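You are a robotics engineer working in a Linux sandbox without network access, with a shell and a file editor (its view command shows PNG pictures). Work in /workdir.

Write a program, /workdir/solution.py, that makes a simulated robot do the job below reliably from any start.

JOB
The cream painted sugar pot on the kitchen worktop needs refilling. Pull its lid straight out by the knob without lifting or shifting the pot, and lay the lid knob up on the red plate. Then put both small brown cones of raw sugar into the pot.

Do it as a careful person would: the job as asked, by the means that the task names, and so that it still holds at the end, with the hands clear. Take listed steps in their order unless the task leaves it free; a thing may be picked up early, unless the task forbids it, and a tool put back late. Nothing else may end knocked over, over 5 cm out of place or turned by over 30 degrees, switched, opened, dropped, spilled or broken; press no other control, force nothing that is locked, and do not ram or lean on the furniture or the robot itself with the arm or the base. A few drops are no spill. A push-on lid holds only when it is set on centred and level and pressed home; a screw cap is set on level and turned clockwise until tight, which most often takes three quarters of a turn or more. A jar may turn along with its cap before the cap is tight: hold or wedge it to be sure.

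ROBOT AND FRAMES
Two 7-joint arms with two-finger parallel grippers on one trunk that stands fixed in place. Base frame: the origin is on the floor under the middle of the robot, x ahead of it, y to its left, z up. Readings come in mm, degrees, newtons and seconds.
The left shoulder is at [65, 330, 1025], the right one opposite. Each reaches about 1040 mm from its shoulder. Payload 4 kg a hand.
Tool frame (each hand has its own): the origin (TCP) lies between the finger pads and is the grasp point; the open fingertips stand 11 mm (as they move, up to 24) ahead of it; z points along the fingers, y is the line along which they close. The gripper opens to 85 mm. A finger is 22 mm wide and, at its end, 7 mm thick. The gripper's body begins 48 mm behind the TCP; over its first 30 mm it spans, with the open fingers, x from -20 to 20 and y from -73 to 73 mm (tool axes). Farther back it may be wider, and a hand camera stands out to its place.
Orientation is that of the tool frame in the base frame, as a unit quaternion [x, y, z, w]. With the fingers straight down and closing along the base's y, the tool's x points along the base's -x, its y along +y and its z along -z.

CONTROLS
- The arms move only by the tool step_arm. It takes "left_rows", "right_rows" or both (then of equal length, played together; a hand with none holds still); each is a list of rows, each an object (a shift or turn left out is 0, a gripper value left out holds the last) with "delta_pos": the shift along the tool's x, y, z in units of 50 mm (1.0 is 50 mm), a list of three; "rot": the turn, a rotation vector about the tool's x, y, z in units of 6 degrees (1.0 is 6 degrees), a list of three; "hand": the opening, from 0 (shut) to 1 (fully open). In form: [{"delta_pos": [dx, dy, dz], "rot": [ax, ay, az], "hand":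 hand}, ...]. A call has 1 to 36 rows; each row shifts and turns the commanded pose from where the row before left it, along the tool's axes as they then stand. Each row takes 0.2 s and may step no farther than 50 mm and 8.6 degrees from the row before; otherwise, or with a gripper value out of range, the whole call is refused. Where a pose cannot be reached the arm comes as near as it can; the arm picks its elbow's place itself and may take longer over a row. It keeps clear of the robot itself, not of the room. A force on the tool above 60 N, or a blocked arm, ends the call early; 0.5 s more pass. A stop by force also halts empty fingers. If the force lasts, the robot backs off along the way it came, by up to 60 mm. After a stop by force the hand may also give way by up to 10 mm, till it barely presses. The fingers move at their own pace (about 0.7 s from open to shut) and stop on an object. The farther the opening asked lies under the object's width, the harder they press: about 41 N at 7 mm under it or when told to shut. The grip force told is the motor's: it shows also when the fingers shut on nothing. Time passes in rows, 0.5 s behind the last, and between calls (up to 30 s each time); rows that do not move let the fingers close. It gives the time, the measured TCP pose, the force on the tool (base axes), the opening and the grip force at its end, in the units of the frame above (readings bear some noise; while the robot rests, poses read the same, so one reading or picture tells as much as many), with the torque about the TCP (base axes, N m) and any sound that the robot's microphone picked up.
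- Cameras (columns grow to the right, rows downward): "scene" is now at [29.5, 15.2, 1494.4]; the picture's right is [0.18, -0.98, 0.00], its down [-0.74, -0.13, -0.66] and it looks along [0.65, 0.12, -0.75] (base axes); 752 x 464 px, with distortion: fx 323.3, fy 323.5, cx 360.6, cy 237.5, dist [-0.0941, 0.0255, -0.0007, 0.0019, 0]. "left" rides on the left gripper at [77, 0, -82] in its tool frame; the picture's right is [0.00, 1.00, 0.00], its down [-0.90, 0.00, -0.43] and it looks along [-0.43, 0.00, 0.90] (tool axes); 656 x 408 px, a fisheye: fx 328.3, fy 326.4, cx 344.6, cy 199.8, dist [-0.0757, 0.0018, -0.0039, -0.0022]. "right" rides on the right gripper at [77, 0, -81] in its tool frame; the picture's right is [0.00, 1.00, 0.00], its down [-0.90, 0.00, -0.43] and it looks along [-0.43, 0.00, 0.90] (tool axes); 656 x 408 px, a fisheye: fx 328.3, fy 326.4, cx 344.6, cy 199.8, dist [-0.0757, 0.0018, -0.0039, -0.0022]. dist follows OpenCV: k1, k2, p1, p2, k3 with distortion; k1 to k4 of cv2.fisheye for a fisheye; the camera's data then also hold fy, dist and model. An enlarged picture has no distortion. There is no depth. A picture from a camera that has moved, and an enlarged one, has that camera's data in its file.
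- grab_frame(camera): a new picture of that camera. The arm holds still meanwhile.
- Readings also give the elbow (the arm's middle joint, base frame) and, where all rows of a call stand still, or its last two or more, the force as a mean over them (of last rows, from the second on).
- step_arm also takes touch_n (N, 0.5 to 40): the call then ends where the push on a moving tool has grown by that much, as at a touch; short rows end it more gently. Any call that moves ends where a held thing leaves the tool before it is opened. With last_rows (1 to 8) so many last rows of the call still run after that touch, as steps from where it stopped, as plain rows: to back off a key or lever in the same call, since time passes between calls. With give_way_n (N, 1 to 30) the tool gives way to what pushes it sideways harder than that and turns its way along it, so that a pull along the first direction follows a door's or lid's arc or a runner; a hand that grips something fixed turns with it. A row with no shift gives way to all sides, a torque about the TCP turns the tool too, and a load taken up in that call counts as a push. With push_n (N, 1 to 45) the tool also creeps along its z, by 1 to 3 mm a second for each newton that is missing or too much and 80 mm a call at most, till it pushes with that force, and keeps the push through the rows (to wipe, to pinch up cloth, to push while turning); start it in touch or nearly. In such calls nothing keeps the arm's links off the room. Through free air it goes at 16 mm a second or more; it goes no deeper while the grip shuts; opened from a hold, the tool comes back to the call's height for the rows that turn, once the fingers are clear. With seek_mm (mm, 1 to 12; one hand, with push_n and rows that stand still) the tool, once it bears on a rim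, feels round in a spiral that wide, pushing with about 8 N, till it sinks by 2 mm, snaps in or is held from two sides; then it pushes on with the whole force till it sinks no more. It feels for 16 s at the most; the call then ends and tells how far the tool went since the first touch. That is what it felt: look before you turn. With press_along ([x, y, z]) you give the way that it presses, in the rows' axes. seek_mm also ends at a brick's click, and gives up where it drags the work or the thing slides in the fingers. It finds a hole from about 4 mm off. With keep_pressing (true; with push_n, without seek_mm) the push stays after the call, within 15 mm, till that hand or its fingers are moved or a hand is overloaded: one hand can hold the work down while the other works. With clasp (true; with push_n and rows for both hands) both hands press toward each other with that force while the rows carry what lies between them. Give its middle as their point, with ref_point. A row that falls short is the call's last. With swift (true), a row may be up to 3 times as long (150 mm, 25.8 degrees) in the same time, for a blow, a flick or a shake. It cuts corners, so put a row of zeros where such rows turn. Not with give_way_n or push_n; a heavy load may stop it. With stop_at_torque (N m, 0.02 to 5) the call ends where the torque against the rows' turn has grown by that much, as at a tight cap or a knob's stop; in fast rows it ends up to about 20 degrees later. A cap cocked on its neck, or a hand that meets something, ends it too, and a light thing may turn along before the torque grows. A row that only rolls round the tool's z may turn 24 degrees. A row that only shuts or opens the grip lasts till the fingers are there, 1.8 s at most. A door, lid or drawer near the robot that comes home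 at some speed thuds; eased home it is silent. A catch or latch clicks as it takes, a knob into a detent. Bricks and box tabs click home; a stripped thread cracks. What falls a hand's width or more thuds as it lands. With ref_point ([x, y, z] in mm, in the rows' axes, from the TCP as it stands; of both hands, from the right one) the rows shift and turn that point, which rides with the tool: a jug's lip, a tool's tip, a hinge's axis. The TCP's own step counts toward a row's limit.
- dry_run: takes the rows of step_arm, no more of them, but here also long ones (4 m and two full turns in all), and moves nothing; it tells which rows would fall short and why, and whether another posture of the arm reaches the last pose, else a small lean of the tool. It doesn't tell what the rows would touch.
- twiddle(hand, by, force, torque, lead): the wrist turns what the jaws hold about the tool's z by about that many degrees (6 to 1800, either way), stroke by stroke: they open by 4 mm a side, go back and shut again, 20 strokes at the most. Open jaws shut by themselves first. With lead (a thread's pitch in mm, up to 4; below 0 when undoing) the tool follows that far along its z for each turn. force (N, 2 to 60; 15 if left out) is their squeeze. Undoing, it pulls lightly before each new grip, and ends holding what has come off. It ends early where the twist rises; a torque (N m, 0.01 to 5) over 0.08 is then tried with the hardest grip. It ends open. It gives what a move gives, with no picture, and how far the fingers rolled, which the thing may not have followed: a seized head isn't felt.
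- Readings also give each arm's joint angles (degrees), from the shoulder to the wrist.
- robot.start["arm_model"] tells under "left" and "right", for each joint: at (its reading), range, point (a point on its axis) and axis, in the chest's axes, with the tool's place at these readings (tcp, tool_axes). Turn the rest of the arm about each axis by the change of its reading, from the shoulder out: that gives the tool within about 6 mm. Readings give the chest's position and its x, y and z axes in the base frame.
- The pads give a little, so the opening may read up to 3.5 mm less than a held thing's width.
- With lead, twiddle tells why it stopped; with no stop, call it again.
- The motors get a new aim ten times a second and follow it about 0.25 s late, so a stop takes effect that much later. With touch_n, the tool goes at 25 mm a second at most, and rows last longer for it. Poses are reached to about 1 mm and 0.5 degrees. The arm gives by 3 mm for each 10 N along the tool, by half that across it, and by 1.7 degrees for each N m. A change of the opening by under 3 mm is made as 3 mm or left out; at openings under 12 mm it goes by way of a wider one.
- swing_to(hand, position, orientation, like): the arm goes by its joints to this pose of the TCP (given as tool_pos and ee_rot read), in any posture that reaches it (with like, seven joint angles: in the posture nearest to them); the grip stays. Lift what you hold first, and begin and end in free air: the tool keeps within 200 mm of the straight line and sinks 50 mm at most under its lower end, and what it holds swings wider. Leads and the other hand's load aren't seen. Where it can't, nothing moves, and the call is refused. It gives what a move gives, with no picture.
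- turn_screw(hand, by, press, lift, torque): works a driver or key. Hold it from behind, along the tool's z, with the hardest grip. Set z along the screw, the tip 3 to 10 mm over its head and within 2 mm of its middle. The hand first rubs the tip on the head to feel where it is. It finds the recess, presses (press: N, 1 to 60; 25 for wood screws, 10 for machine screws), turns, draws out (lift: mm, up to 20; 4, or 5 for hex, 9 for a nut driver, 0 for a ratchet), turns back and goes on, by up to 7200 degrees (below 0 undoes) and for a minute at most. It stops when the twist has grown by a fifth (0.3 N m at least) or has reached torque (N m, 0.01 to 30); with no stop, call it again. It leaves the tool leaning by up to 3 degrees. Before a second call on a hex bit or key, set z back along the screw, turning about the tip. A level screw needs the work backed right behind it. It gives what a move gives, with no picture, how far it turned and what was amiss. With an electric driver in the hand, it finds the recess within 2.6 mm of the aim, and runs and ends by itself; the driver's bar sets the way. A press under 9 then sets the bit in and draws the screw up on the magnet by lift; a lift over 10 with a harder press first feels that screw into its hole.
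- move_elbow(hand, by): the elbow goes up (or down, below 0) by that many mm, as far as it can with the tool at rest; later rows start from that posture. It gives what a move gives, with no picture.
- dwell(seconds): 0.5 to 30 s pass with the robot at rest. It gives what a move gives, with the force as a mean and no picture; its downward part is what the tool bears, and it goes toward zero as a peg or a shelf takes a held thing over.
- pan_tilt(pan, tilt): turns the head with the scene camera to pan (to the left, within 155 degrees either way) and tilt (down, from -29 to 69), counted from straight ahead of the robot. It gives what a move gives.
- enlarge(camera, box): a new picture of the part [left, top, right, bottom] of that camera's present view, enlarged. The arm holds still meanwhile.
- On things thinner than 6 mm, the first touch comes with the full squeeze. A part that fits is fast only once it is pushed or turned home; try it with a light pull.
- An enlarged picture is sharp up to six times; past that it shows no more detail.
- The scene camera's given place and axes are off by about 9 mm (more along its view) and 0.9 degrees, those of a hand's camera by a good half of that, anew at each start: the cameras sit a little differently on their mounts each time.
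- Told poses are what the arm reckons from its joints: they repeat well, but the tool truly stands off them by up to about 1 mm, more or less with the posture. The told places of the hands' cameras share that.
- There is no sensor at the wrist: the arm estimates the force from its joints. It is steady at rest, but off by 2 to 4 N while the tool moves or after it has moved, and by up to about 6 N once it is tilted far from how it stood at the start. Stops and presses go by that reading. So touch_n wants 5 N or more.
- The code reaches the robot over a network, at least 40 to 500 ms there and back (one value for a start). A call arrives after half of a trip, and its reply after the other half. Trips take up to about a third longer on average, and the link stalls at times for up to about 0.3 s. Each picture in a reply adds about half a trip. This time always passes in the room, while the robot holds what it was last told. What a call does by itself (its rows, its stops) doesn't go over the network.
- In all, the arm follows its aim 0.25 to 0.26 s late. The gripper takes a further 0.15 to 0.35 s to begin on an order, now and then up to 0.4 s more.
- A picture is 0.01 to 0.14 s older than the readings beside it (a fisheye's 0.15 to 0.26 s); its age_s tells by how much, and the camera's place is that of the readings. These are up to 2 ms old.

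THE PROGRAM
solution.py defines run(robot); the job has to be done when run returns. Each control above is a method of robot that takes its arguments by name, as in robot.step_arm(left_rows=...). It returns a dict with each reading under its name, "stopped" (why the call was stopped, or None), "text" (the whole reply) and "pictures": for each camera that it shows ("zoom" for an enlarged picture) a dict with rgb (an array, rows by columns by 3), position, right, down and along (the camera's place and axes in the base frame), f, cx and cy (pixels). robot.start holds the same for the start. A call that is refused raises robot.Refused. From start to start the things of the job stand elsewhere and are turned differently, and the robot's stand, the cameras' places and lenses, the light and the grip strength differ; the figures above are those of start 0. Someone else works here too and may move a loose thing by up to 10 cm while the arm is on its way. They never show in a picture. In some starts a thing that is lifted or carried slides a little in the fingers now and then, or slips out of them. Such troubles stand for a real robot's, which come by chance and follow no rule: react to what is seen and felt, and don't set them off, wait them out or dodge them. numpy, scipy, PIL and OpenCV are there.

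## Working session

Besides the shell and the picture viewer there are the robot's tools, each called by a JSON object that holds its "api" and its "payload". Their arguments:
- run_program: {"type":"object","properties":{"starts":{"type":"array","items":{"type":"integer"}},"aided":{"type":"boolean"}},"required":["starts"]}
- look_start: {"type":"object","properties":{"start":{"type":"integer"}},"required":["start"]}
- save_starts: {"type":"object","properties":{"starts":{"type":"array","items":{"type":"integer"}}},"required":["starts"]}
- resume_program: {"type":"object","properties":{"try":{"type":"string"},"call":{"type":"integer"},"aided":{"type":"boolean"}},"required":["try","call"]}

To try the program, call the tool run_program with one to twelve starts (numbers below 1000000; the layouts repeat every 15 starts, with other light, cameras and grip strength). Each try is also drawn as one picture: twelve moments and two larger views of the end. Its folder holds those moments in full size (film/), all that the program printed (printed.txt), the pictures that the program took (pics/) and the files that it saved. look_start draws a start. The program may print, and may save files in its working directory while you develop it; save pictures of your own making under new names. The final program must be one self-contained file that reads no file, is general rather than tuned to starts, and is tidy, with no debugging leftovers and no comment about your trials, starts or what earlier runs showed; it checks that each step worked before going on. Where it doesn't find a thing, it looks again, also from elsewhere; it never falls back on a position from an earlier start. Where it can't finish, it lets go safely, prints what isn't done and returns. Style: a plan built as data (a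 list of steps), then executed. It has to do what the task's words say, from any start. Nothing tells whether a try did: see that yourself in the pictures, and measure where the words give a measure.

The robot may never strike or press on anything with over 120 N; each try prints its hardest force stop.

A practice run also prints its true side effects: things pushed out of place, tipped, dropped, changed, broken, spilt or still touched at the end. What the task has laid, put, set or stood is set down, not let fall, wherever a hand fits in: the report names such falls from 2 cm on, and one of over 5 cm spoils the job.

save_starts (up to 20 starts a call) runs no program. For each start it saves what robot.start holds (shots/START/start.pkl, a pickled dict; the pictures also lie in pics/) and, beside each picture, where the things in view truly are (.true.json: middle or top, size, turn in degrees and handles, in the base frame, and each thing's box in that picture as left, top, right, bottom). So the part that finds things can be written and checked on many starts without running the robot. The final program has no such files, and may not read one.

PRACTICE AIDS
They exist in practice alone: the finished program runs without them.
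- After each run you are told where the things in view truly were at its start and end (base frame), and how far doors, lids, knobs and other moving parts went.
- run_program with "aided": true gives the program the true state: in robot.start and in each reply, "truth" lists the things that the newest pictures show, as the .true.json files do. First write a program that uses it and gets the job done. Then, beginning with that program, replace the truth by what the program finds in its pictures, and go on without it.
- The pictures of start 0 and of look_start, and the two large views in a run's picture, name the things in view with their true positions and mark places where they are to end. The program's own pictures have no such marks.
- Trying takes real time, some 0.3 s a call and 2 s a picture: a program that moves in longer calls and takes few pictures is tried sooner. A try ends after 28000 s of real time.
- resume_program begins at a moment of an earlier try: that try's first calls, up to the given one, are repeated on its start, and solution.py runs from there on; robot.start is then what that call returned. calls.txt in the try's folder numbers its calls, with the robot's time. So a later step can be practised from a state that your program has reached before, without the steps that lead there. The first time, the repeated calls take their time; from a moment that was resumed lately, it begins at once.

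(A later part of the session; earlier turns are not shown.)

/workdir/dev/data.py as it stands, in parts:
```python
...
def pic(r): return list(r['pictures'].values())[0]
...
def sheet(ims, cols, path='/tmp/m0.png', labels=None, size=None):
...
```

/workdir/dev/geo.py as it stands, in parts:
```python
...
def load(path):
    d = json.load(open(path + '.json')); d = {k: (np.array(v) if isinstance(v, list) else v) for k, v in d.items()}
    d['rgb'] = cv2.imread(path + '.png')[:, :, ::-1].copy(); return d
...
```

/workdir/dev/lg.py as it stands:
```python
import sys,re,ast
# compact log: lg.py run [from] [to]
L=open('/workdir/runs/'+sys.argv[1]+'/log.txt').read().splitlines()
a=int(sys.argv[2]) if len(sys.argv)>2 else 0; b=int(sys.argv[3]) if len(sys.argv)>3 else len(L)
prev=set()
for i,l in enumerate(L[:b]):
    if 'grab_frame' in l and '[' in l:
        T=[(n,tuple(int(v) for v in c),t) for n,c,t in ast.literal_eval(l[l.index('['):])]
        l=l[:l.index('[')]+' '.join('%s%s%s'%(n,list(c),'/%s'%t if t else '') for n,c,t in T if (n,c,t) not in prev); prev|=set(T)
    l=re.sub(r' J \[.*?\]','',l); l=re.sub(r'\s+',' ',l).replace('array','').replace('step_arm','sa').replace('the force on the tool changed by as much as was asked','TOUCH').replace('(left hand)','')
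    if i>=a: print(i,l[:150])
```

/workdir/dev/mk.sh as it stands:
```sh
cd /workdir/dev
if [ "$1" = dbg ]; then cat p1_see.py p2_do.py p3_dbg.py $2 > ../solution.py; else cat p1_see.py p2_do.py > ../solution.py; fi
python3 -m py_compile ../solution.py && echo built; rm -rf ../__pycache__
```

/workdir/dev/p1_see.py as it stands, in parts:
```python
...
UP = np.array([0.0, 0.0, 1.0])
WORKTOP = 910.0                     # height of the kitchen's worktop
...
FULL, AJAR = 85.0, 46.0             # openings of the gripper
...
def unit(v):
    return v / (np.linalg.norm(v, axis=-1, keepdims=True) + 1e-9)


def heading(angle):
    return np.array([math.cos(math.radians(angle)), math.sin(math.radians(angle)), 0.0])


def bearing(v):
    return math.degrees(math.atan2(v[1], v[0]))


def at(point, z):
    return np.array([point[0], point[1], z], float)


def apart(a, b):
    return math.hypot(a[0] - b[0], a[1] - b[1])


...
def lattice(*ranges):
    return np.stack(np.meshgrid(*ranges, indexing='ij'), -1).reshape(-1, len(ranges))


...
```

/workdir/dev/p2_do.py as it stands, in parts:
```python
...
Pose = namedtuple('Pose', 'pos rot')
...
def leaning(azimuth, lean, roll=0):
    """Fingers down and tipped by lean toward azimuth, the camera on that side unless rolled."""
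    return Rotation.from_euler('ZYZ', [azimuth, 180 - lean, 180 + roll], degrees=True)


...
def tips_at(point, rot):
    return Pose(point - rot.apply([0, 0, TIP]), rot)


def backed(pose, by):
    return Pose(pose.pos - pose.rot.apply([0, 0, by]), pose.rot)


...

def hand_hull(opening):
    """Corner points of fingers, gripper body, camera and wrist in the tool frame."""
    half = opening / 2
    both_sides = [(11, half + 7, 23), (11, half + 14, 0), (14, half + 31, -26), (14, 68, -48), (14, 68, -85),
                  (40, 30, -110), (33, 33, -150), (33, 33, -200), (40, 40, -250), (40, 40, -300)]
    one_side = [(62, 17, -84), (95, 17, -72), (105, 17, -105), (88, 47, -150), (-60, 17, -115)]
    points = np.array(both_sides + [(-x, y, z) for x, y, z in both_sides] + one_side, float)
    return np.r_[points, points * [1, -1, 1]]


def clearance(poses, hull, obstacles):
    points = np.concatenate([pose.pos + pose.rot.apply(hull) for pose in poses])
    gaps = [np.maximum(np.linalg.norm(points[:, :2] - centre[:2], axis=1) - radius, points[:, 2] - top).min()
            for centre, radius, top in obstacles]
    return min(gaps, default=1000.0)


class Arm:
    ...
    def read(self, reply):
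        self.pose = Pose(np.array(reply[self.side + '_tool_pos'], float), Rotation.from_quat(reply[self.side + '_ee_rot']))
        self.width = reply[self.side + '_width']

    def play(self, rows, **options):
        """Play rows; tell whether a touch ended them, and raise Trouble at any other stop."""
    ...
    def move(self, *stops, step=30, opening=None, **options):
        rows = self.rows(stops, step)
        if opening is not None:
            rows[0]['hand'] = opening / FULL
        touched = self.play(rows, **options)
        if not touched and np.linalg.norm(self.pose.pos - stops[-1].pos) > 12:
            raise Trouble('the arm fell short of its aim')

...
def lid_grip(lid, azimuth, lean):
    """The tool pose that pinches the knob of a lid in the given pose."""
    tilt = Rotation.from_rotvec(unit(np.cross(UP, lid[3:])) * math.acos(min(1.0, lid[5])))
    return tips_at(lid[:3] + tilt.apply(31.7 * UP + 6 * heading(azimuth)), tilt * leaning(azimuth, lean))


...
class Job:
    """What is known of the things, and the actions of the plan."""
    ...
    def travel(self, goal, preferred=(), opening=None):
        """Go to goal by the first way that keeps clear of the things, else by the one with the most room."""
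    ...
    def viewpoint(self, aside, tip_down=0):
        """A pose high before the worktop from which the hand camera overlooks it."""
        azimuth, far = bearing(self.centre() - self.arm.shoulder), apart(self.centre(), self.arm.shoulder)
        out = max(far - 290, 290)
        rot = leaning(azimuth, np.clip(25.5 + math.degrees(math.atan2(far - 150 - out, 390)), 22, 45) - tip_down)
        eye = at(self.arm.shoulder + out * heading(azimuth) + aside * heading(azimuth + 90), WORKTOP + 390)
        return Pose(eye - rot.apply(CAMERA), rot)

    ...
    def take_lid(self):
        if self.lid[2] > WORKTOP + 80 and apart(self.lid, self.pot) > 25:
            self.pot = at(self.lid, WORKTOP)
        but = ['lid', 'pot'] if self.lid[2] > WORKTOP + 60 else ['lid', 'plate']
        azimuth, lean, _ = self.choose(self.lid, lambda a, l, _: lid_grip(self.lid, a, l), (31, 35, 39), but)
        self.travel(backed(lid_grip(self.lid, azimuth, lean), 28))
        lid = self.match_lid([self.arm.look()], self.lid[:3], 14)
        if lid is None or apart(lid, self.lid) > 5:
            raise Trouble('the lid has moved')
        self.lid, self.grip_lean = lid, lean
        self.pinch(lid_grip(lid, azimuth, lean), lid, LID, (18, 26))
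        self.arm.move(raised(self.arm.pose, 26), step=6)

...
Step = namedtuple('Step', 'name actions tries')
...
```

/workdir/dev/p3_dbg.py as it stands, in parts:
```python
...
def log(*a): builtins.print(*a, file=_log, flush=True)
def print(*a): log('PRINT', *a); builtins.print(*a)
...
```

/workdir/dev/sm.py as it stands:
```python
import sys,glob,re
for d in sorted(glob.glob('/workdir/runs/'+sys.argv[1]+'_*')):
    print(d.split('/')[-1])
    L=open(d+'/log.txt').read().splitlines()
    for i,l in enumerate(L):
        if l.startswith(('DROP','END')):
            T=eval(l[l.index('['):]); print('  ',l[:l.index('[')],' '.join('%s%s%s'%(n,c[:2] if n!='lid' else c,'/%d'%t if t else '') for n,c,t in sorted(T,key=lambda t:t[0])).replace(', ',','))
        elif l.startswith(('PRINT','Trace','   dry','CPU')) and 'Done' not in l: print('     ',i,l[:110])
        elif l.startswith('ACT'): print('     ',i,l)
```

{"api": "run_program", "payload": {"starts": [45,46,47,51,55,57], "aided": true}}

```text
start 45: the program ran to its end; ended at 485 s after 223 calls; force stops 0; side effects: sugar pot lid was dropped, not set down; sugar pot lid was let fall 8 cm into its place; picture: runs/017_start45/film.png
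truly, at the start (base frame, mm): sugar pot lid middle [744.0, 433.0, 1022.0], turned 115.0 degrees; stall plate middle [773.0, 221.0, 918.0], turned -135.0 degrees; small cone of raw sugar middle [678.0, 337.0, 928.0], turned -68.0 degrees; painted sugar pot middle [744.0, 433.0, 956.0], turned 115.0 degrees; small cone of raw sugar middle [515.0, 285.0, 928.0], turned 165.0 degrees; back right burner knob middle [265.0, 463.0, 845.0], turned to -0.0 degrees (shut 0.0, open 160.0); front right burner knob middle [194.0, 534.0, 845.0], turned to 0.0 degrees (shut 0.0, open 160.0)
truly, at the end (base frame, mm): sugar pot lid middle [771.0, 221.0, 936.0], turned 17.0 degrees; stall plate middle [772.0, 220.0, 918.0], turned -136.0 degrees; small cone of raw sugar middle [678.0, 337.0, 928.0], turned -68.0 degrees; painted sugar pot middle [744.0, 433.0, 956.0], turned 115.0 degrees; small cone of raw sugar middle [515.0, 285.0, 928.0], turned 165.0 degrees; tub lid middle [653.0, 610.0, 1066.0], turned -135.0 degrees; storage tub middle [653.0, 610.0, 985.0], turned -135.0 degrees; hand gel pump middle [804.0, 550.0, 1172.0], slid to -0.0 (shut 0.0, open 14.0); jar of mayonnaise middle [304.0, -502.0, 845.0], turned -115.0 degrees; back right burner knob middle [265.0, 463.0, 845.0], turned to -0.0 degrees (shut 0.0, open 160.0)
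truly, parts that move: back right burner knob turns from 0 (shut) to 160 (open) degrees: -0 at the start, -0 to -0 on the way, -0 at the end; front right burner knob turns from 0 (shut) to 160 (open) degrees: 0 at the start, 0 to 0 on the way, 0 at the end; hand gel pump slides from 0 (shut) to 14 (open) mm: -0 at the start, -0 to -0 on the way, -0 at the end
cycle: it slipped out of the fingers
cycle: it slipped out of the fingers
Done: the lid lies on the plate and both cones are in the pot.

start 46: the program ran to its end; ended at 370 s after 201 calls; force stops 0; side effects: sugar pot lid was dropped, not set down; picture: runs/017_start46/film.png
truly, at the start (base frame, mm): sugar pot lid middle [220.0, 779.0, 1022.0], turned -90.0 degrees; stall plate middle [341.0, 586.0, 918.0], turned -113.0 degrees; small cone of raw sugar middle [185.0, 642.0, 928.0], turned 144.0 degrees; painted sugar pot middle [220.0, 779.0, 956.0], turned -90.0 degrees; small cone of raw sugar middle [53.0, 584.0, 928.0], turned -48.0 degrees; jar of mayonnaise middle [520.0, -190.0, 845.0], turned -70.0 degrees
truly, at the end (base frame, mm): sugar pot lid middle [343.0, 583.0, 936.0], turned 44.0 degrees; stall plate middle [345.0, 583.0, 918.0], turned -111.0 degrees; small cone of raw sugar middle [184.0, 642.0, 928.0], turned 145.0 degrees; painted sugar pot middle [220.0, 779.0, 956.0], turned -90.0 degrees; small cone of raw sugar middle [53.0, 584.0, 928.0], turned -48.0 degrees; hand gel pump middle [130.0, 903.0, 1172.0], slid to -0.0 (shut 0.0, open 14.0); tub lid middle [-20.0, 839.0, 1066.0], turned -90.0 degrees; jar of mayonnaise middle [520.0, -190.0, 845.0], turned -70.0 degrees; hand gel bottle middle [130.0, 919.0, 1020.0], turned 0.0 degrees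; storage tub middle [-20.0, 839.0, 985.0], turned -90.0 degrees
truly, parts that move: hand gel pump slides from 0 (shut) to 14 (open) mm: -0 at the start, -0 to -0 on the way, -0 at the end
Done: the lid lies on the plate and both cones are in the pot.

start 47: the program ran to its end; ended at 245 s after 145 calls; force stops 0; side effects: sugar pot lid was dropped, not set down; sugar pot lid was let fall 8 cm into its place; picture: runs/017_start47/film.png
truly, at the start (base frame, mm): sugar pot lid middle [732.0, 351.0, 1022.0], turned -135.0 degrees; stall plate middle [725.0, 174.0, 918.0], turned -135.0 degrees; small cone of raw sugar middle [409.0, 374.0, 928.0], turned -138.0 degrees; painted sugar pot middle [732.0, 351.0, 956.0], turned -135.0 degrees; small cone of raw sugar middle [590.0, 369.0, 928.0], turned 37.0 degrees; tub lid middle [605.0, 563.0, 1066.0], turned -135.0 degrees; back right burner knob middle [265.0, 463.0, 845.0], turned to -0.0 degrees (shut 0.0, open 160.0); storage tub middle [605.0, 563.0, 985.0], turned -135.0 degrees; front right burner knob middle [194.0, 534.0, 845.0], turned to 0.0 degrees (shut 0.0, open 160.0); hand gel pump middle [756.0, 502.0, 1172.0], slid to -0.0 (shut 0.0, open 14.0); back middle burner knob middle [120.0, 608.0, 845.0], turned to 0.0 degrees (shut 0.0, open 160.0)
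truly, at the end (base frame, mm): sugar pot lid middle [725.0, 178.0, 936.0], turned 157.0 degrees; stall plate middle [725.0, 176.0, 918.0], turned -134.0 degrees; small cone of raw sugar middle [409.0, 374.0, 928.0], turned -138.0 degrees; painted sugar pot middle [732.0, 351.0, 956.0], turned -135.0 degrees; small cone of raw sugar middle [590.0, 369.0, 928.0], turned 37.0 degrees; tub lid middle [605.0, 563.0, 1066.0], turned -135.0 degrees; hand gel pump middle [756.0, 502.0, 1172.0], slid to -0.0 (shut 0.0, open 14.0); storage tub middle [605.0, 563.0, 985.0], turned -135.0 degrees; back right burner knob middle [265.0, 463.0, 845.0], turned to -0.0 degrees (shut 0.0, open 160.0); hand gel bottle middle [768.0, 514.0, 1020.0], turned -45.0 degrees; jar of mayonnaise middle [304.0, -502.0, 845.0], turned -115.0 degrees
truly, parts that move: back right burner knob turns from 0 (shut) to 160 (open) degrees: -0 at the start, -0 to -0 on the way, -0 at the end; front right burner knob turns from 0 (shut) to 160 (open) degrees: 0 at the start, 0 to 0 on the way, 0 at the end; hand gel pump slides from 0 (shut) to 14 (open) mm: -0 at the start, -0 to -0 on the way, -0 at the end; back middle burner knob turns from 0 (shut) to 160 (open) degrees: 0 at the start, 0 to 0 on the way, 0 at the end
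cycle: it slipped out of the fingers
cycle: it slipped out of the fingers
cycle: it slipped out of the fingers
Done: the lid lies on the plate and both cones are in the pot.

start 51: the program ran to its end; ended at 409 s after 213 calls; force stops 0; side effects: sugar pot lid was dropped, not set down; sugar pot lid was let fall 10 cm into its place; picture: runs/017_start51/film.png
truly, at the start (base frame, mm): sugar pot lid middle [816.0, 363.0, 1022.0], turned -135.0 degrees; stall plate middle [809.0, 187.0, 918.0], turned -135.0 degrees; small cone of raw sugar middle [564.0, 387.0, 928.0], turned -45.0 degrees; painted sugar pot middle [816.0, 363.0, 956.0], turned -135.0 degrees; small cone of raw sugar middle [717.0, 385.0, 928.0], turned 124.0 degrees; back right burner knob middle [336.0, 463.0, 845.0], turned to -0.0 degrees (shut 0.0, open 160.0); front right burner knob middle [265.0, 534.0, 845.0], turned to 0.0 degrees (shut 0.0, open 160.0)
truly, at the end (base frame, mm): sugar pot lid middle [811.0, 196.0, 936.0], turned -69.0 degrees; stall plate middle [810.0, 195.0, 918.0], turned -138.0 degrees; small cone of raw sugar middle [564.0, 387.0, 928.0], turned -45.0 degrees; painted sugar pot middle [816.0, 364.0, 956.0], turned -135.0 degrees; small cone of raw sugar middle [717.0, 385.0, 928.0], turned 124.0 degrees; tub lid middle [689.0, 576.0, 1066.0], turned -135.0 degrees; hand gel pump middle [840.0, 515.0, 1172.0], slid to -0.0 (shut 0.0, open 14.0); storage tub middle [689.0, 576.0, 985.0], turned -135.0 degrees; jar of mayonnaise middle [375.0, -502.0, 845.0], turned -115.0 degrees; back right burner knob middle [336.0, 463.0, 845.0], turned to -0.0 degrees (shut 0.0, open 160.0); hand gel bottle middle [851.0, 526.0, 1020.0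], turned -45.0 degrees
truly, parts that move: back right burner knob turns from 0 (shut) to 160 (open) degrees: -0 at the start, -0 to -0 on the way, -0 at the end; front right burner knob turns from 0 (shut) to 160 (open) degrees: 0 at the start, 0 to 0 on the way, 0 at the end; hand gel pump slides from 0 (shut) to 14 (open) mm: -0 at the start, -0 to -0 on the way, -0 at the end
cycle: it slipped out of the fingers
lay the lid on the plate: it slipped out of the fingers
Done: the lid lies on the plate and both cones are in the pot.

start 55: the program ran to its end; ended at 197 s after 121 calls; force stops 0; side effects: sugar pot lid was dropped, not set down; picture: runs/017_start55/film.png
truly, at the start (base frame, mm): sugar pot lid middle [875.0, 400.0, 1022.0], turned -53.0 degrees; stall plate middle [788.0, 207.0, 918.0], turned -138.0 degrees; small cone of raw sugar middle [516.0, 424.0, 928.0], turned 141.0 degrees; painted sugar pot middle [875.0, 400.0, 956.0], turned -53.0 degrees; small cone of raw sugar middle [666.0, 354.0, 928.0], turned 103.0 degrees; back right burner knob middle [335.0, 463.0, 845.0], turned to -0.0 degrees (shut 0.0, open 160.0); front right burner knob middle [265.0, 534.0, 845.0], turned to 0.0 degrees (shut 0.0, open 160.0); tub lid middle [686.0, 615.0, 1066.0], turned -135.0 degrees; back middle burner knob middle [190.0, 608.0, 845.0], turned to 0.0 degrees (shut 0.0, open 160.0)
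truly, at the end (base frame, mm): sugar pot lid middle [914.0, 311.0, 930.0], turned 7.0 degrees; stall plate middle [789.0, 208.0, 918.0], turned -138.0 degrees; small cone of raw sugar middle [516.0, 424.0, 928.0], turned 141.0 degrees; painted sugar pot middle [866.0, 413.0, 956.0], turned -53.0 degrees; small cone of raw sugar middle [666.0, 354.0, 928.0], turned 103.0 degrees; tub lid middle [686.0, 615.0, 1066.0], turned -135.0 degrees; hand gel pump middle [838.0, 554.0, 1172.0], slid to -0.0 (shut 0.0, open 14.0); storage tub middle [686.0, 615.0, 985.0], turned -135.0 degrees; jar of mayonnaise middle [375.0, -502.0, 845.0], turned -115.0 degrees; back right burner knob middle [335.0, 463.0, 845.0], turned to -0.0 degrees (shut 0.0, open 160.0); hand gel bottle middle [849.0, 565.0, 1020.0], turned -45.0 degrees
truly, parts that move: back right burner knob turns from 0 (shut) to 160 (open) degrees: -0 at the start, -0 to -0 on the way, -0 at the end; front right burner knob turns from 0 (shut) to 160 (open) degrees: 0 at the start, 0 to 0 on the way, 0 at the end; back middle burner knob turns from 0 (shut) to 160 (open) degrees: 0 at the start, 0 to 0 on the way, 0 at the end; hand gel pump slides from 0 (shut) to 14 (open) mm: -0 at the start, -0 to -0 on the way, -0 at the end
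cycle: the lid has moved
cycle: the arm fell short of its aim
let go: the arm fell short of its aim
cycle: the fingers met something on the way down
cycle: the fingers met something on the way down
Not done: cycle; lay the lid on the plate; end

start 57: the program ran to its end; ended at 442 s after 172 calls; force stops 0; side effects: sugar pot lid was dropped, not set down; sugar pot lid was let fall 8 cm into its place; picture: runs/017_start57/film.png
truly, at the start (base frame, mm): sugar pot lid middle [775.0, 393.0, 1022.0], turned -135.0 degrees; stall plate middle [735.0, 197.0, 918.0], turned -48.0 degrees; small cone of raw sugar middle [583.0, 449.0, 928.0], turned 146.0 degrees; painted sugar pot middle [775.0, 393.0, 956.0], turned -135.0 degrees; small cone of raw sugar middle [551.0, 313.0, 928.0], turned -180.0 degrees; back right burner knob middle [300.0, 498.0, 845.0], turned to -0.0 degrees (shut 0.0, open 160.0); tub lid middle [648.0, 605.0, 1066.0], turned -135.0 degrees; front right burner knob middle [229.0, 569.0, 845.0], turned to 0.0 degrees (shut 0.0, open 160.0); storage tub middle [648.0, 605.0, 985.0], turned -135.0 degrees
truly, at the end (base frame, mm): sugar pot lid middle [739.0, 333.0, 958.0], turned -79.0 degrees; stall plate middle [735.0, 191.0, 918.0], turned -48.0 degrees; small cone of raw sugar middle [583.0, 449.0, 928.0], turned 146.0 degrees; painted sugar pot middle [775.0, 394.0, 956.0], turned -135.0 degrees; small cone of raw sugar middle [551.0, 313.0, 928.0], turned -180.0 degrees; tub lid middle [648.0, 605.0, 1066.0], turned -135.0 degrees; jar of mayonnaise middle [340.0, -467.0, 845.0], turned -115.0 degrees; hand gel pump middle [799.0, 545.0, 1172.0], slid to -0.0 (shut 0.0, open 14.0); storage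 tub middle [648.0, 605.0, 985.0], turned -135.0 degrees; back right burner knob middle [300.0, 498.0, 845.0], turned to -0.0 degrees (shut 0.0, open 160.0)
truly, parts that move: back right burner knob turns from 0 (shut) to 160 (open) degrees: -0 at the start, -0 to -0 on the way, -0 at the end; front right burner knob turns from 0 (shut) to 160 (open) degrees: 0 at the start, 0 to 0 on the way, 0 at the end; hand gel pump slides from 0 (shut) to 14 (open) mm: -0 at the start, -0 to -0 on the way, -0 at the end
cycle: the lid does not stay in its place
cycle: the lid does not stay in its place
cycle: the lid does not stay in its place
cycle: the lid does not stay in its place
Not done: cycle; cycle; lay the lid on the plate; end
```

```bash
cd /workdir; python3 dev/sm.py 017
```

```text
017_start45
   DROP 2  lid[771,169,936]/134 plate[773,221] pot[744,433] sugar[678,337] sugar[515,285]
      63 ACT lid w -42 tilt 137
      93 PRINT cycle: it slipped out of the fingers
   DROP 3  lid[737,199,936]/134 plate[773,221] pot[744,433] sugar[678,337] sugar[515,285]
      151 ACT lid w -70 tilt 136
      159 PRINT cycle: it slipped out of the fingers
      184 ACT lid w -149 tilt 137
   DROP 3  lid[758,202,936]/134 plate[772,220] pot[744,433] sugar[678,337] sugar[515,285]
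      246 ACT lid w 109 tilt 135
   DROP 3  lid[765,213,936]/134 plate[772,220] pot[744,433] sugar[678,337] sugar[515,285]
      307 ACT lid w 105 tilt 135
   END  lid[771,221,936] plate[772,220] pot[744,433] sugar[678,337] sugar[515,285]
      357 CPU 106.305841512
017_start46
   DROP 1  lid[342,587,936]/134 plate[341,586] pot[220,779] sugar[185,642] sugar[53,584]
      63 ACT lid w 68 tilt 136
      70    dry t: row 12, 13, 14, 15, 16, 17 (row 12: joint 4, 7 at its end (1 is at the shoulder); short by 3.0 mm an
   DROP 1  lid[265,668,930]/180 plate[341,586] pot[220,779] sugar[185,642] sugar[53,584]
      125 ACT lid w -6 tilt 177
      126 ACT tip_lid
      143 ACT lid w 165 tilt 135
      150    dry t: row 12, 13, 14, 15, 16, 17, 18, 19 (row 12: joint 4, 7 at its end (1 is at the shoulder); short by 3
   DROP 3  lid[253,673,930]/134 plate[343,584] pot[220,779] sugar[184,642] sugar[53,584]
      205 ACT lid w -164 tilt 135
   DROP 2  lid[303,580,936]/134 plate[344,583] pot[220,779] sugar[184,642] sugar[53,584]
      266 ACT lid w -174 tilt 135
   END  lid[343,583,936] plate[345,583] pot[220,779] sugar[184,642] sugar[53,584]
      316 CPU 97.477126465
017_start47
   DROP 3  lid[721,197,936] plate[725,174] pot[732,351] sugar[409,374] sugar[590,369]
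      61 PRINT cycle: it slipped out of the fingers
      82 PRINT cycle: it slipped out of the fingers
   DROP 5  lid[732,220,942]/7 plate[725,176] pot[732,351] sugar[409,374] sugar[590,369]
      126 PRINT cycle: it slipped out of the fingers
   DROP 5  lid[719,201,938]/2 plate[724,176] pot[732,351] sugar[409,374] sugar[590,369]
   DROP 2  lid[717,210,936]/134 plate[725,176] pot[732,351] sugar[409,374] sugar[590,369]
      200 ACT lid w 101 tilt 135
   END  lid[725,178,936] plate[725,176] pot[732,351] sugar[409,374] sugar[590,369]
      250 CPU 32.889280001
017_start51
      32 PRINT cycle: it slipped out of the fingers
   DROP 2  lid[809,148,937]/144 plate[809,186] pot[816,364] sugar[564,387] sugar[717,385]
      82 ACT lid w 91 tilt 146
   DROP 3  lid[804,270,939]/121 plate[809,184] pot[816,364] sugar[564,387] sugar[717,385]
      143 ACT lid w -97 tilt 122
   DROP 2  lid[813,268,940]/120 plate[809,184] pot[816,364] sugar[564,387] sugar[717,385]
      204 ACT lid w -85 tilt 121
   DROP 2  lid[804,266,939]/120 plate[808,181] pot[816,364] sugar[564,387] sugar[717,385]
      265 ACT lid w -94 tilt 121
      272 PRINT lay the lid on the plate: it slipped out of the fingers
      287 ACT lid w -102 tilt 121
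   END  lid[811,196,936] plate[810,195] pot[816,364] sugar[564,387] sugar[717,385]
      341 CPU 108.276465796
017_start55
   DROP 3  lid[826,280,940]/120 plate[787,206] pot[875,400] sugar[516,424] sugar[666,354]
      75 ACT lid w -116 tilt 121
   DROP 1  lid[858,371,1022] plate[789,209] pot[875,400] sugar[516,424] sugar[666,354]
   DROP 3  lid[831,307,941]/16 plate[789,208] pot[875,400] sugar[516,424] sugar[666,354]
      156 PRINT cycle: the lid has moved
      174 PRINT cycle: the arm fell short of its aim
      177 PRINT let go: the arm fell short of its aim
      194 PRINT cycle: the fingers met something on the way down
      212 PRINT cycle: the fingers met something on the way down
      218 PRINT Not done: cycle; lay the lid on the plate; end
      219 CPU 39.985592438
017_start57
   DROP 2  lid[738,209,936]/134 plate[735,197] pot[775,393] sugar[583,449] sugar[551,313]
      63 ACT lid w -38 tilt 136
   DROP 2  lid[739,333,958]/76 plate[735,191] pot[775,394] sugar[583,449] sugar[551,313]
      155 PRINT cycle: the lid does not stay in its place
      214 PRINT cycle: the lid does not stay in its place
      273 PRINT cycle: the lid does not stay in its place
      332 PRINT cycle: the lid does not stay in its place
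      336 PRINT Not done: cycle; cycle; lay the lid on the plate; end
      337 CPU 224.810990847
```

```bash
cd /workdir; python3 dev/lg.py 017_start55 136 218 | grep -v scores | cut -c1-125
```

```text
136  grab_frame 18 lid[831, 307, 941]/16
137 DROP 3 [('lid', [831, 307, 941], 16), ('plate', [789, 208, 918], 0), ('sugar', [516, 424, 928], 0), ('pot', [875, 400, 95
138 == see_lid
139  choose [ 0. 32. 0.]
140  sa 10 t 147.5 pos [740.6, 276.6, 1059.8] F [2.3, -1.9, 1.5] w 46.1 g 0.1 
141  grab_frame 19 
143  find_lid -> [827.3 302.5 927.8 0.1 0.3 1. ] 0.9s
144  choose [ 0. 32. 0.]
145  sa 3 t 149.9 pos [762.2, 305.0, 1060.5] F [2.0, -2.3, 2.2] w 46.1 g 0.0 
146  grab_frame 20 
148  find_lid -> [828.2 302.9 926.5 0.1 0.3 1. ] 0.9s
149 == right_lid
150 == take_lid
151  choose [50. 39. 0.]
152  sa 10 t 153.6 pos [817.5, 302.0, 1002.0] F [2.5, -1.8, 1.1] w 46.1 g 0.0 
153  grab_frame 21 lid[914, 311, 930]
155  find_lid -> None 0.1s
156 PRINT cycle: the lid has moved
157 == let_go
158  sa 5 t 155.4 pos [802.8, 291.0, 1043.7] F [0.9, -1.1, -0.1] w 46.1 g 0.0 
159 == see_lid
160  choose [ 0. 32. 0.]
161  sa 10 t 158.1 pos [763.1, 305.7, 1060.1] F [3.3, -1.6, -0.2] w 46.1 g 0.1 
162  grab_frame 22 
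164  find_lid -> [912.2 312.7 913. 0. 0. 1. ] 1.2s
165  choose [ 0. 32. 0.]
166  sa 4 t 161.7 pos [848.8, 314.4, 1060.3] F [0.7, -1.3, -0.6] w 46.1 g 0.0 
167  grab_frame 23 
169  find_lid -> [913.1 311.6 911.8 0. -0. 1. ] 1.0s
170 == right_lid
171 == take_lid
172  choose [-40. 39. 0.]
173  sa 10 t 165.8 pos [894.4, 328.1, 995.8] F [-0.9, -4.4, 12.4] w 46.1 g 0.3 
174 PRINT cycle: the arm fell short of its aim
175 == let_go
176  sa 5 t 167.4 pos [872.3, 348.0, 1016.7] F [1.0, -2.5, 0.3] w 46.1 g 0.2 
177 PRINT let go: the arm fell short of its aim
178 == see_lid
179  choose [ 0. 32. 0.]
180  sa 8 t 170.4 pos [848.2, 312.9, 1059.0] F [1.5, -0.3, 0.8] w 46.1 g 0.2 
181  grab_frame 24 pot[868, 409, 956]
183  find_lid -> [913.2 311.6 911. 0. 0. 1. ] 1.0s
184 == right_lid
185 == take_lid
186  choose [-40. 39. 0.]
187  sa 10 t 174.4 pos [893.7, 329.3, 985.8] F [0.2, -2.9, 3.5] w 45.5 g 0.1 
188  grab_frame 25 
190  find_lid -> [914. 311.5 910.2 0. -0. 1. ] 0.1s
191  sa 9 t 176.0 pos [895.7, 327.3, 980.6] F [1.7, -4.3, 0.7] w 45.5 g 0.0 stopped in row 3 : TOUCH; the commanded pose now 
192  sa 8 t 177.4 pos [898.2, 324.2, 974.8] F [1.8, -2.3, 0.1] w 45.5 g 0.1 stopped in row 4 : TOUCH; the commanded pose now 
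193  sa 6 t 178.5 pos [898.5, 325.9, 974.2] F [1.2, -0.6, 0.3] w 46.1 g 0.0 stopped in row 3 : TOUCH; the commanded pose now 
194 PRINT cycle: the fingers met something on the way down
195 == let_go
196  sa 5 t 180.3 pos [877.6, 344.0, 1008.5] F [1.4, -2.5, 0.8] w 46.1 g 0.2 
197 == see_lid
198  choose [ 0. 32. 0.]
199  sa 10 t 183.0 pos [848.5, 313.1, 1061.2] F [2.4, -1.6, 1.4] w 46.1 g 0.1 
200  grab_frame 26 pot[866, 413, 956]
202  find_lid -> [913.3 311.3 913. 0. 0. 1. ] 0.9s
203 == right_lid
204 == take_lid
205  choose [-40. 39. 0.]
206  sa 10 t 186.9 pos [893.0, 328.8, 980.4] F [0.4, -1.3, 0.8] w 46.1 g 0.2 
207  grab_frame 27 
209  find_lid -> [914.2 311.2 909.8 0. -0. 1. ] 0.1s
210  sa 8 t 189.1 pos [901.7, 322.3, 970.8] F [0.3, -2.6, 0.7] w 46.1 g 0.0 stopped in row 7 : TOUCH; the commanded pose now 
211  sa 5 t 190.2 pos [901.4, 322.2, 970.3] F [0.9, -1.2, 1.6] w 46.1 g 0.0 stopped in row 3 : TOUCH; the commanded pose now 
212 PRINT cycle: the fingers met something on the way down
213 == let_go
214  sa 5 t 191.8 pos [880.4, 341.3, 1005.2] F [0.7, -2.3, 0.5] w 46.1 g 0.2 
215 == withdraw
216  sa 5 t 193.6 pos [858.8, 359.9, 1040.3] F [0.8, -1.8, -1.0] w 46.1 g 0.1 
217  sa 13 t 196.9 pos [536.1, 306.6, 1187.7] F [4.3, -3.6, 1.6] w 84.8 g 0.0 
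```

```bash
cd /workdir/dev; python3 ../dev/lg.py 017_start57 96 135 | cut -c1-110 | grep -v -E "choose|sa "; python3 - <<'E'
from data import *
k=pickle.load(open('/workdir/runs/017_start57/keep2.pkl','rb'))
idx=[i for i,r in enumerate(k) if any(t['name']=='sugar pot lid' and t['tilt']==76 for t in r['truth'])]
print(idx[:8])
sheet([pic(k[i])['rgb'] for i in idx[1:5]],2,labels=idx[1:5],size=(560,348))
E
```

```text
96  grab_frame 12 lid[739, 333, 958]/76 plate[735, 191, 918] pot[775, 394, 956]
97 DROP 2 [('lid', [739, 333, 958], 76), ('plate', [735, 191, 918], 0), ('sugar', [583, 449, 928], 0), ('pot',
98 == see_lid
101  grab_frame 13 
102  scores 0.13 0.12 0.09 0.06
103  scores 0.26 0.10 0.09 0.09
104  find_lid -> None 1.4s
106  grab_frame 14 
108  grab_frame 15 
109  scores 0.36 0.27 0.17 0.16
110  scores 0.31 0.17 0.17 0.13
111  scores 0.28L 0.27L 0.24L 0.23L
112  find_lid -> [828.8 406.8 943.5 0.6 -0. 0.8] 8.5s
115  grab_frame 16 
116  scores 0.10 0.06 0.04 0.04
117  scores 0.19 0.12 0.07 0.06
118  find_lid -> None 1.0s
120  grab_frame 17 
122  grab_frame 18 
123  scores 0.28 0.26 0.19 0.18
124  scores 0.32 0.17 0.16 0.13
125  scores 0.29L 0.27L 0.24L 0.21L
126  find_lid -> [ 776.8 397.1 1003. 0.1 0. 1. ] 9.1s
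129  grab_frame 19 
130  scores 0.19 0.15 0.11 0.11
131  scores 0.14 0.12 0.09 0.07
132  find_lid -> None 1.4s
134  grab_frame 20 
[13, 14, 15, 16, 17, 18, 19, 20]
```

View /tmp/m0.png

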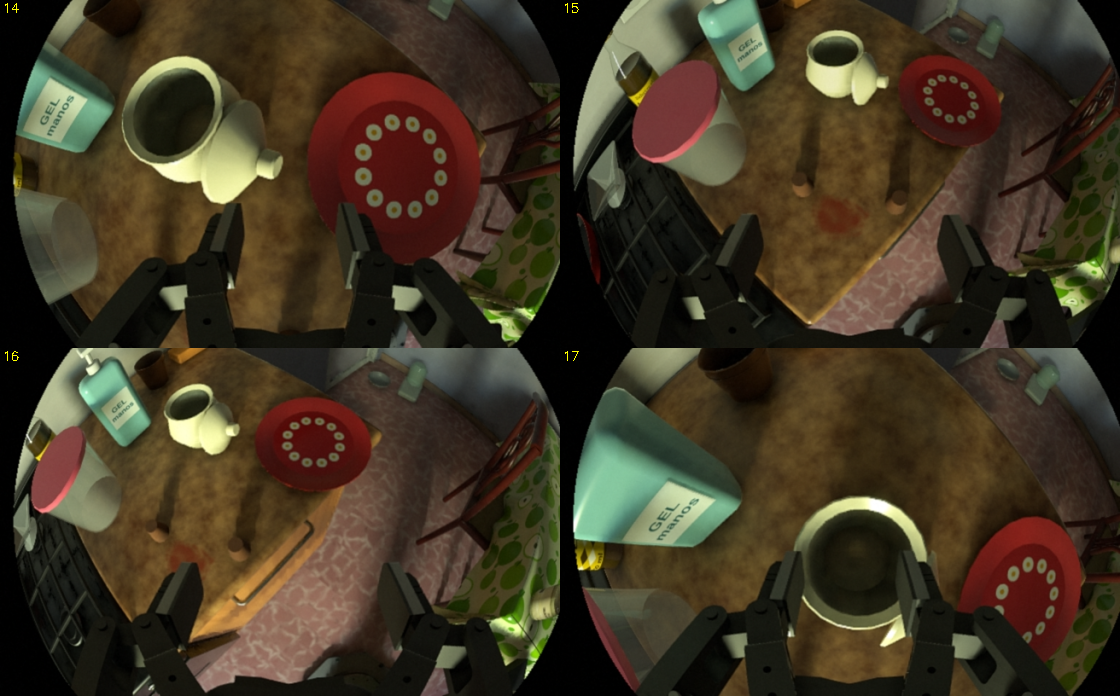

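```bash
cd /workdir/dev; python3 - <<'E'
s=open('p2_do.py').read()
a=s.index("def hand_hull("); b=s.index("def clearance(")
s=s[:a]+'''def hand_hull(opening):
    """Points all over fingers, gripper body, camera and wrist in the tool frame."""
    half = opening / 2
    fingers = [(11, half + 7, 23), (11, half + 10, 11), (11, half + 14, 0), (14, half + 31, -26)]
    body = [(14, 68, -48), (14, 68, -66), (14, 68, -85), (40, 30, -110), (36, 32, -130), (33, 33, -150),
            (33, 33, -175), (33, 33, -200), (38, 38, -225), (40, 40, -250), (40, 40, -275), (40, 40, -300)]
    camera = [(62, 17, -84), (95, 17, -72), (105, 17, -105), (88, 47, -150), (-60, 17, -115)]
    points = [(x * side, y * across, z) for x, y, z in fingers for side, across in lattice([-1, 1], [-1, 1])]
    across = np.linspace(-1, 1, 7)
    points += [(x * side, y * share, z) for x, y, z in body for side, share in lattice([-1, 1], across)]
    return np.array(points + [(x, y * share, z) for x, y, z in camera for share in across])


'''+s[b:]
s=s.replace('''    return tips_at(lid[:3] + tilt.apply(31.7 * UP + 6 * heading(azimuth)), tilt * leaning(azimuth, lean))''',
'''    height = 25.4 + 11 * math.sin(math.radians(max(lean, 35)))
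    return tips_at(lid[:3] + tilt.apply(height * UP + 6 * heading(azimuth)), tilt * leaning(azimuth, lean))''')
s=s.replace("(31, 35, 39), but)","(31, 35, 39, 44, 49), but)")
open('p2_do.py','w').write(s)
E
cat > x6.py <<'E'

_rng = np.random.default_rng()
def _state(job, tag):
    job.travel(job.viewpoint(0), opening=FULL)
    r = job.robot.grab_frame(camera='left')
    log(tag, [(t['name'].split()[-1], [int(v) for v in t['centre']], t.get('tilt')) for t in r['truth'] if 'sugar' in t['name'] or 'plate' in t['name']])
def _drop(job):
    arm = job.arm
    azimuth = bearing(job.pot - arm.shoulder)
    start, rot = arm.pose.pos, leaning(azimuth, 25)
    above = Pose(at(job.pot - 24 * heading(azimuth), WORKTOP + 150), rot)
    outward = unit(at(start - job.pot, 0))
    foot = Pose(at(job.pot + min(115, apart(start, job.pot)) * outward, start[2] + 5), rot)
    job.travel(foot)
    rows = arm.rows([Pose(at(job.pot + 70 * outward, above.pos[2]), rot), above], 20)
    n = int(_rng.choice([1, 2, 3, 3, 4, 4]))
    rows = rows[:n + 3]
    rows[n]['hand'] = 40 / 85
    arm.holding = False
    arm.play(rows)
    job.cones.append(np.r_[at(arm.pose.pos, WORKTOP + 18), UP])
    arm.move(backed(arm.pose, 40))
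    _state(job, 'DROP %d' % n)
_cycle = Step('cycle', [Job.look_for_cones, Job.take_cone, _drop], 5)
PLAN = PLAN[:2] + [_cycle] * 3 + [PLAN[2]] + [_cycle] * 2 + PLAN[3:] + [Step('end', [lambda job: _state(job, 'END')], 1)]
E
sed -i "s/c\[:2\] if n!='lid' else c/c[:2] if n not in ('lid','sugar') else c/" sm.py; sh mk.sh dbg x6.py
```

```text
built
```

{"api": "run_program", "payload": {"starts": [60,61,63,66,70,71], "aided": true}}

```text
start 60: the program ran to its end; ended at 166 s after 98 calls; force stops 0; side effects: none; picture: runs/018_start60/film.png
truly, at the start (base frame, mm): sugar pot lid middle [744.0, 433.0, 1022.0], turned 115.0 degrees; stall plate middle [773.0, 221.0, 918.0], turned -135.0 degrees; small cone of raw sugar middle [678.0, 337.0, 928.0], turned -68.0 degrees; painted sugar pot middle [744.0, 433.0, 956.0], turned 115.0 degrees; small cone of raw sugar middle [515.0, 285.0, 928.0], turned 165.0 degrees; back right burner knob middle [265.0, 463.0, 845.0], turned to -0.0 degrees (shut 0.0, open 160.0); tub lid middle [653.0, 610.0, 1066.0], turned -135.0 degrees; front right burner knob middle [194.0, 534.0, 845.0], turned to 0.0 degrees (shut 0.0, open 160.0); storage tub middle [653.0, 610.0, 985.0], turned -135.0 degrees
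truly, at the end (base frame, mm): sugar pot lid middle [773.0, 221.0, 936.0], turned 98.0 degrees; stall plate middle [773.0, 221.0, 918.0], turned -135.0 degrees; small cone of raw sugar middle [610.0, 374.0, 928.0], turned -66.0 degrees; painted sugar pot middle [744.0, 433.0, 956.0], turned 115.0 degrees; small cone of raw sugar middle [515.0, 285.0, 928.0], turned 165.0 degrees; tub lid middle [653.0, 610.0, 1066.0], turned -135.0 degrees; storage tub middle [653.0, 610.0, 985.0], turned -135.0 degrees; jar of mayonnaise middle [304.0, -502.0, 845.0], turned -115.0 degrees; back right burner knob middle [265.0, 463.0, 845.0], turned to -0.0 degrees (shut 0.0, open 160.0)
truly, parts that move: back right burner knob turns from 0 (shut) to 160 (open) degrees: -0 at the start, -0 to -0 on the way, -0 at the end; front right burner knob turns from 0 (shut) to 160 (open) degrees: 0 at the start, 0 to 0 on the way, 0 at the end; hand gel pump slides from 0 (shut) to 14 (open) mm: -0 at the start, -0 to -0 on the way, -0 at the end
cycle: the cone has moved
cycle: the cone is not where it was
cycle: there is no room for the hand
cycle: there is no room for the hand
cycle: there is no room for the hand
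cycle: there is no room for the hand
Not done: cycle; put the first cone into the pot; cycle; cycle; put the second cone into the pot; see that the lid still lies on the plate; take the hand clear; end

start 61: the program ran to its end; ended at 287 s after 182 calls; force stops 0; side effects: storage tub was pushed out of place; picture: runs/018_start61/film.png
truly, at the start (base frame, mm): sugar pot lid middle [220.0, 779.0, 1022.0], turned -90.0 degrees; stall plate middle [341.0, 586.0, 918.0], turned -113.0 degrees; small cone of raw sugar middle [185.0, 642.0, 928.0], turned 144.0 degrees; painted sugar pot middle [220.0, 779.0, 956.0], turned -90.0 degrees; small cone of raw sugar middle [53.0, 584.0, 928.0], turned -48.0 degrees
truly, at the end (base frame, mm): 
truly, parts that move: hand gel pump slides from 0 (shut) to 14 (open) mm: -0 at the start, -0 to -0 on the way, -0 at the end; back right burner knob turns from 0 (shut) to 160 (open) degrees: -0 at the start, -0 to -0 on the way, -0 at the end
cycle: the cone is not where it was
cycle: the cone is not where it was
put the first cone into the pot: the cone is not where it was
cycle: the cone is not where it was
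cycle: stopped in row 10 (left hand): the arm was blocked (hand on something outside); the commanded pose is now the measured one
cycle: stopped in row 2 (left hand): the arm was blocked (hand on something outside); the commanded pose is now the measured one
cycle: stopped in row 2 (left hand): the arm was blocked (hand on something outside); the commanded pose is now the measured one
cycle: stopped in row 3 (left hand): the arm was blocked (hand on something outside); the commanded pose is now the measured one
Not done: cycle; cycle; put the second cone into the pot; see that the lid still lies on the plate; take the hand clear; end

start 63: the program ran to its end; ended at 178 s after 101 calls; force stops 0; side effects: none; picture: runs/018_start63/film.png
truly, at the start (base frame, mm): sugar pot lid middle [738.0, 420.0, 1022.0], turned -114.0 degrees; stall plate middle [775.0, 168.0, 918.0], turned -148.0 degrees; small cone of raw sugar middle [572.0, 289.0, 928.0], turned -102.0 degrees; painted sugar pot middle [738.0, 420.0, 956.0], turned -114.0 degrees; small cone of raw sugar middle [479.0, 424.0, 928.0], turned -61.0 degrees; tub lid middle [622.0, 580.0, 1066.0], turned -135.0 degrees; back right burner knob middle [265.0, 463.0, 845.0], turned to -0.0 degrees (shut 0.0, open 160.0); storage tub middle [622.0, 580.0, 985.0], turned -135.0 degrees; front right burner knob middle [194.0, 534.0, 845.0], turned to 0.0 degrees (shut 0.0, open 160.0); hand gel pump middle [774.0, 519.0, 1172.0], slid to -0.0 (shut 0.0, open 14.0)
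truly, at the end (base frame, mm): sugar pot lid middle [775.0, 169.0, 936.0], turned -134.0 degrees; stall plate middle [775.0, 168.0, 918.0], turned -148.0 degrees; small cone of raw sugar middle [661.0, 358.0, 924.0], turned -64.0 degrees; painted sugar pot middle [738.0, 420.0, 956.0], turned -114.0 degrees; small cone of raw sugar middle [479.0, 424.0, 928.0], turned -61.0 degrees; tub lid middle [622.0, 580.0, 1066.0], turned -135.0 degrees; storage tub middle [622.0, 580.0, 985.0], turned -135.0 degrees; jar of mayonnaise middle [304.0, -502.0, 845.0], turned -115.0 degrees; hand gel bottle middle [785.0, 530.0, 1020.0], turned -45.0 degrees; back right burner knob middle [265.0, 463.0, 845.0], turned to -0.0 degrees (shut 0.0, open 160.0)
truly, parts that move: back right burner knob turns from 0 (shut) to 160 (open) degrees: -0 at the start, -0 to -0 on the way, -0 at the end; front right burner knob turns from 0 (shut) to 160 (open) degrees: 0 at the start, 0 to 0 on the way, 0 at the end; hand gel pump slides from 0 (shut) to 14 (open) mm: -0 at the start, -0 to -0 on the way, -0 at the end
cycle: the cone is not where it was
cycle: the cone is not where it was
cycle: the cone is not where it was
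cycle: the cone is not where it was
cycle: the cone is not where it was
cycle: the cone is not where it was
Not done: cycle; put the first cone into the pot; cycle; cycle; put the second cone into the pot; see that the lid still lies on the plate; take the hand clear; end

start 66: the program ran to its end; ended at 205 s after 124 calls; force stops 0; side effects: none; picture: runs/018_start66/film.png
truly, at the start (base frame, mm): sugar pot lid middle [816.0, 363.0, 1022.0], turned -135.0 degrees; stall plate middle [809.0, 187.0, 918.0], turned -135.0 degrees; small cone of raw sugar middle [564.0, 387.0, 928.0], turned -45.0 degrees; painted sugar pot middle [816.0, 363.0, 956.0], turned -135.0 degrees; small cone of raw sugar middle [717.0, 385.0, 928.0], turned 124.0 degrees; back right burner knob middle [336.0, 463.0, 845.0], turned to -0.0 degrees (shut 0.0, open 160.0); front right burner knob middle [265.0, 534.0, 845.0], turned to 0.0 degrees (shut 0.0, open 160.0)
truly, at the end (base frame, mm): sugar pot lid middle [809.0, 187.0, 936.0], turned -149.0 degrees; stall plate middle [809.0, 187.0, 918.0], turned -135.0 degrees; small cone of raw sugar middle [564.0, 387.0, 928.0], turned -45.0 degrees; painted sugar pot middle [816.0, 363.0, 956.0], turned -135.0 degrees; small cone of raw sugar middle [746.0, 408.0, 924.0], turned 22.0 degrees; tub lid middle [689.0, 576.0, 1066.0], turned -135.0 degrees; hand gel pump middle [840.0, 515.0, 1172.0], slid to -0.0 (shut 0.0, open 14.0); storage tub middle [689.0, 576.0, 985.0], turned -135.0 degrees; jar of mayonnaise middle [375.0, -502.0, 845.0], turned -115.0 degrees; back right burner knob middle [336.0, 463.0, 845.0], turned to -0.0 degrees (shut 0.0, open 160.0); hand gel bottle middle [851.0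, 526.0, 1020.0], turned -45.0 degrees
truly, parts that move: back right burner knob turns from 0 (shut) to 160 (open) degrees: -0 at the start, -0 to -0 on the way, -0 at the end; front right burner knob turns from 0 (shut) to 160 (open) degrees: 0 at the start, 0 to 0 on the way, 0 at the end; hand gel pump slides from 0 (shut) to 14 (open) mm: -0 at the start, -0 to -0 on the way, -0 at the end
cycle: the fingers did not get a proper hold
cycle: the fingers did not get a proper hold
cycle: the fingers did not get a proper hold
cycle: the fingers did not get a proper hold
cycle: it slipped out of the fingers
Not done: cycle; put the first cone into the pot; cycle; cycle; put the second cone into the pot; see that the lid still lies on the plate; take the hand clear; end

start 70: the program ran to its end; ended at 66 s after 25 calls; force stops 0; side effects: none; picture: runs/018_start70/film.png
truly, at the start (base frame, mm): sugar pot lid middle [875.0, 400.0, 1022.0], turned -53.0 degrees; stall plate middle [788.0, 206.0, 918.0], turned -138.0 degrees; small cone of raw sugar middle [516.0, 424.0, 928.0], turned 141.0 degrees; painted sugar pot middle [875.0, 400.0, 956.0], turned -53.0 degrees; small cone of raw sugar middle [666.0, 354.0, 928.0], turned 103.0 degrees; back right burner knob middle [336.0, 463.0, 845.0], turned to -0.0 degrees (shut 0.0, open 160.0); front right burner knob middle [265.0, 534.0, 845.0], turned to 0.0 degrees (shut 0.0, open 160.0)
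truly, at the end (base frame, mm): sugar pot lid middle [875.0, 400.0, 1022.0], turned -53.0 degrees; stall plate middle [788.0, 206.0, 918.0], turned -138.0 degrees; small cone of raw sugar middle [516.0, 424.0, 928.0], turned 141.0 degrees; painted sugar pot middle [875.0, 400.0, 956.0], turned -53.0 degrees; small cone of raw sugar middle [666.0, 354.0, 928.0], turned 103.0 degrees; tub lid middle [687.0, 614.0, 1066.0], turned -135.0 degrees; hand gel pump middle [838.0, 554.0, 1172.0], slid to -0.0 (shut 0.0, open 14.0); storage tub middle [687.0, 614.0, 985.0], turned -135.0 degrees; jar of mayonnaise middle [375.0, -502.0, 845.0], turned -115.0 degrees; hand gel bottle middle [849.0, 565.0, 1020.0], turned -45.0 degrees; back right burner knob middle [336.0, 463.0, 845.0], turned to -0.0 degrees (shut 0.0, open 160.0)
truly, parts that move: back right burner knob turns from 0 (shut) to 160 (open) degrees: -0 at the start, -0 to -0 on the way, -0 at the end; front right burner knob turns from 0 (shut) to 160 (open) degrees: 0 at the start, 0 to 0 on the way, 0 at the end; hand gel pump slides from 0 (shut) to 14 (open) mm: -0 at the start, -0 to -0 on the way, -0 at the end
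find the pot and the plate: pot and plate were not both found
find the pot and the plate: pot and plate were not both found
Not done: find the pot and the plate; lay the lid on the plate; cycle; cycle; cycle; put the first cone into the pot; cycle; cycle; put the second cone into the pot; see that the lid still lies on the plate; take the hand clear; end

start 71: the program ran to its end; ended at 500 s after 293 calls; force stops 0; side effects: none; picture: runs/018_start71/film.png
truly, at the start (base frame, mm): sugar pot lid middle [753.0, 445.0, 1022.0], turned 47.0 degrees; stall plate middle [786.0, 246.0, 918.0], turned -135.0 degrees; small cone of raw sugar middle [650.0, 407.0, 928.0], turned 60.0 degrees; painted sugar pot middle [753.0, 445.0, 956.0], turned 47.0 degrees; small cone of raw sugar middle [611.0, 528.0, 928.0], turned -44.0 degrees; back right burner knob middle [300.0, 498.0, 845.0], turned to -0.0 degrees (shut 0.0, open 160.0); tub lid middle [666.0, 635.0, 1066.0], turned -135.0 degrees; front right burner knob middle [229.0, 569.0, 845.0], turned to 0.0 degrees (shut 0.0, open 160.0); storage tub middle [666.0, 635.0, 985.0], turned -135.0 degrees
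truly, at the end (base frame, mm): sugar pot lid middle [787.0, 243.0, 936.0], turned 31.0 degrees; stall plate middle [786.0, 246.0, 918.0], turned -135.0 degrees; small cone of raw sugar middle [680.0, 418.0, 928.0], turned 162.0 degrees; painted sugar pot middle [753.0, 445.0, 956.0], turned 47.0 degrees; tub lid middle [666.0, 635.0, 1066.0], turned -135.0 degrees; jar of mayonnaise middle [340.0, -467.0, 845.0], turned -115.0 degrees; hand gel pump middle [817.0, 574.0, 1172.0], slid to -0.0 (shut 0.0, open 14.0); storage tub middle [666.0, 635.0, 985.0], turned -135.0 degrees; back right burner knob middle [300.0, 498.0, 845.0], turned to -0.0 degrees (shut 0.0, open 160.0)
truly, parts that move: back right burner knob turns from 0 (shut) to 160 (open) degrees: -0 at the start, -0 to -0 on the way, -0 at the end; front right burner knob turns from 0 (shut) to 160 (open) degrees: 0 at the start, 0 to 0 on the way, 0 at the end; hand gel pump slides from 0 (shut) to 14 (open) mm: -0 at the start, -0 to -0 on the way, -0 at the end
cycle: the cone is not where it was
cycle: no cone is in sight
cycle: no cone is in sight
cycle: no cone is in sight
cycle: no cone is in sight
Not done: cycle; put the second cone into the pot; see that the lid still lies on the plate; take the hand clear; end
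```

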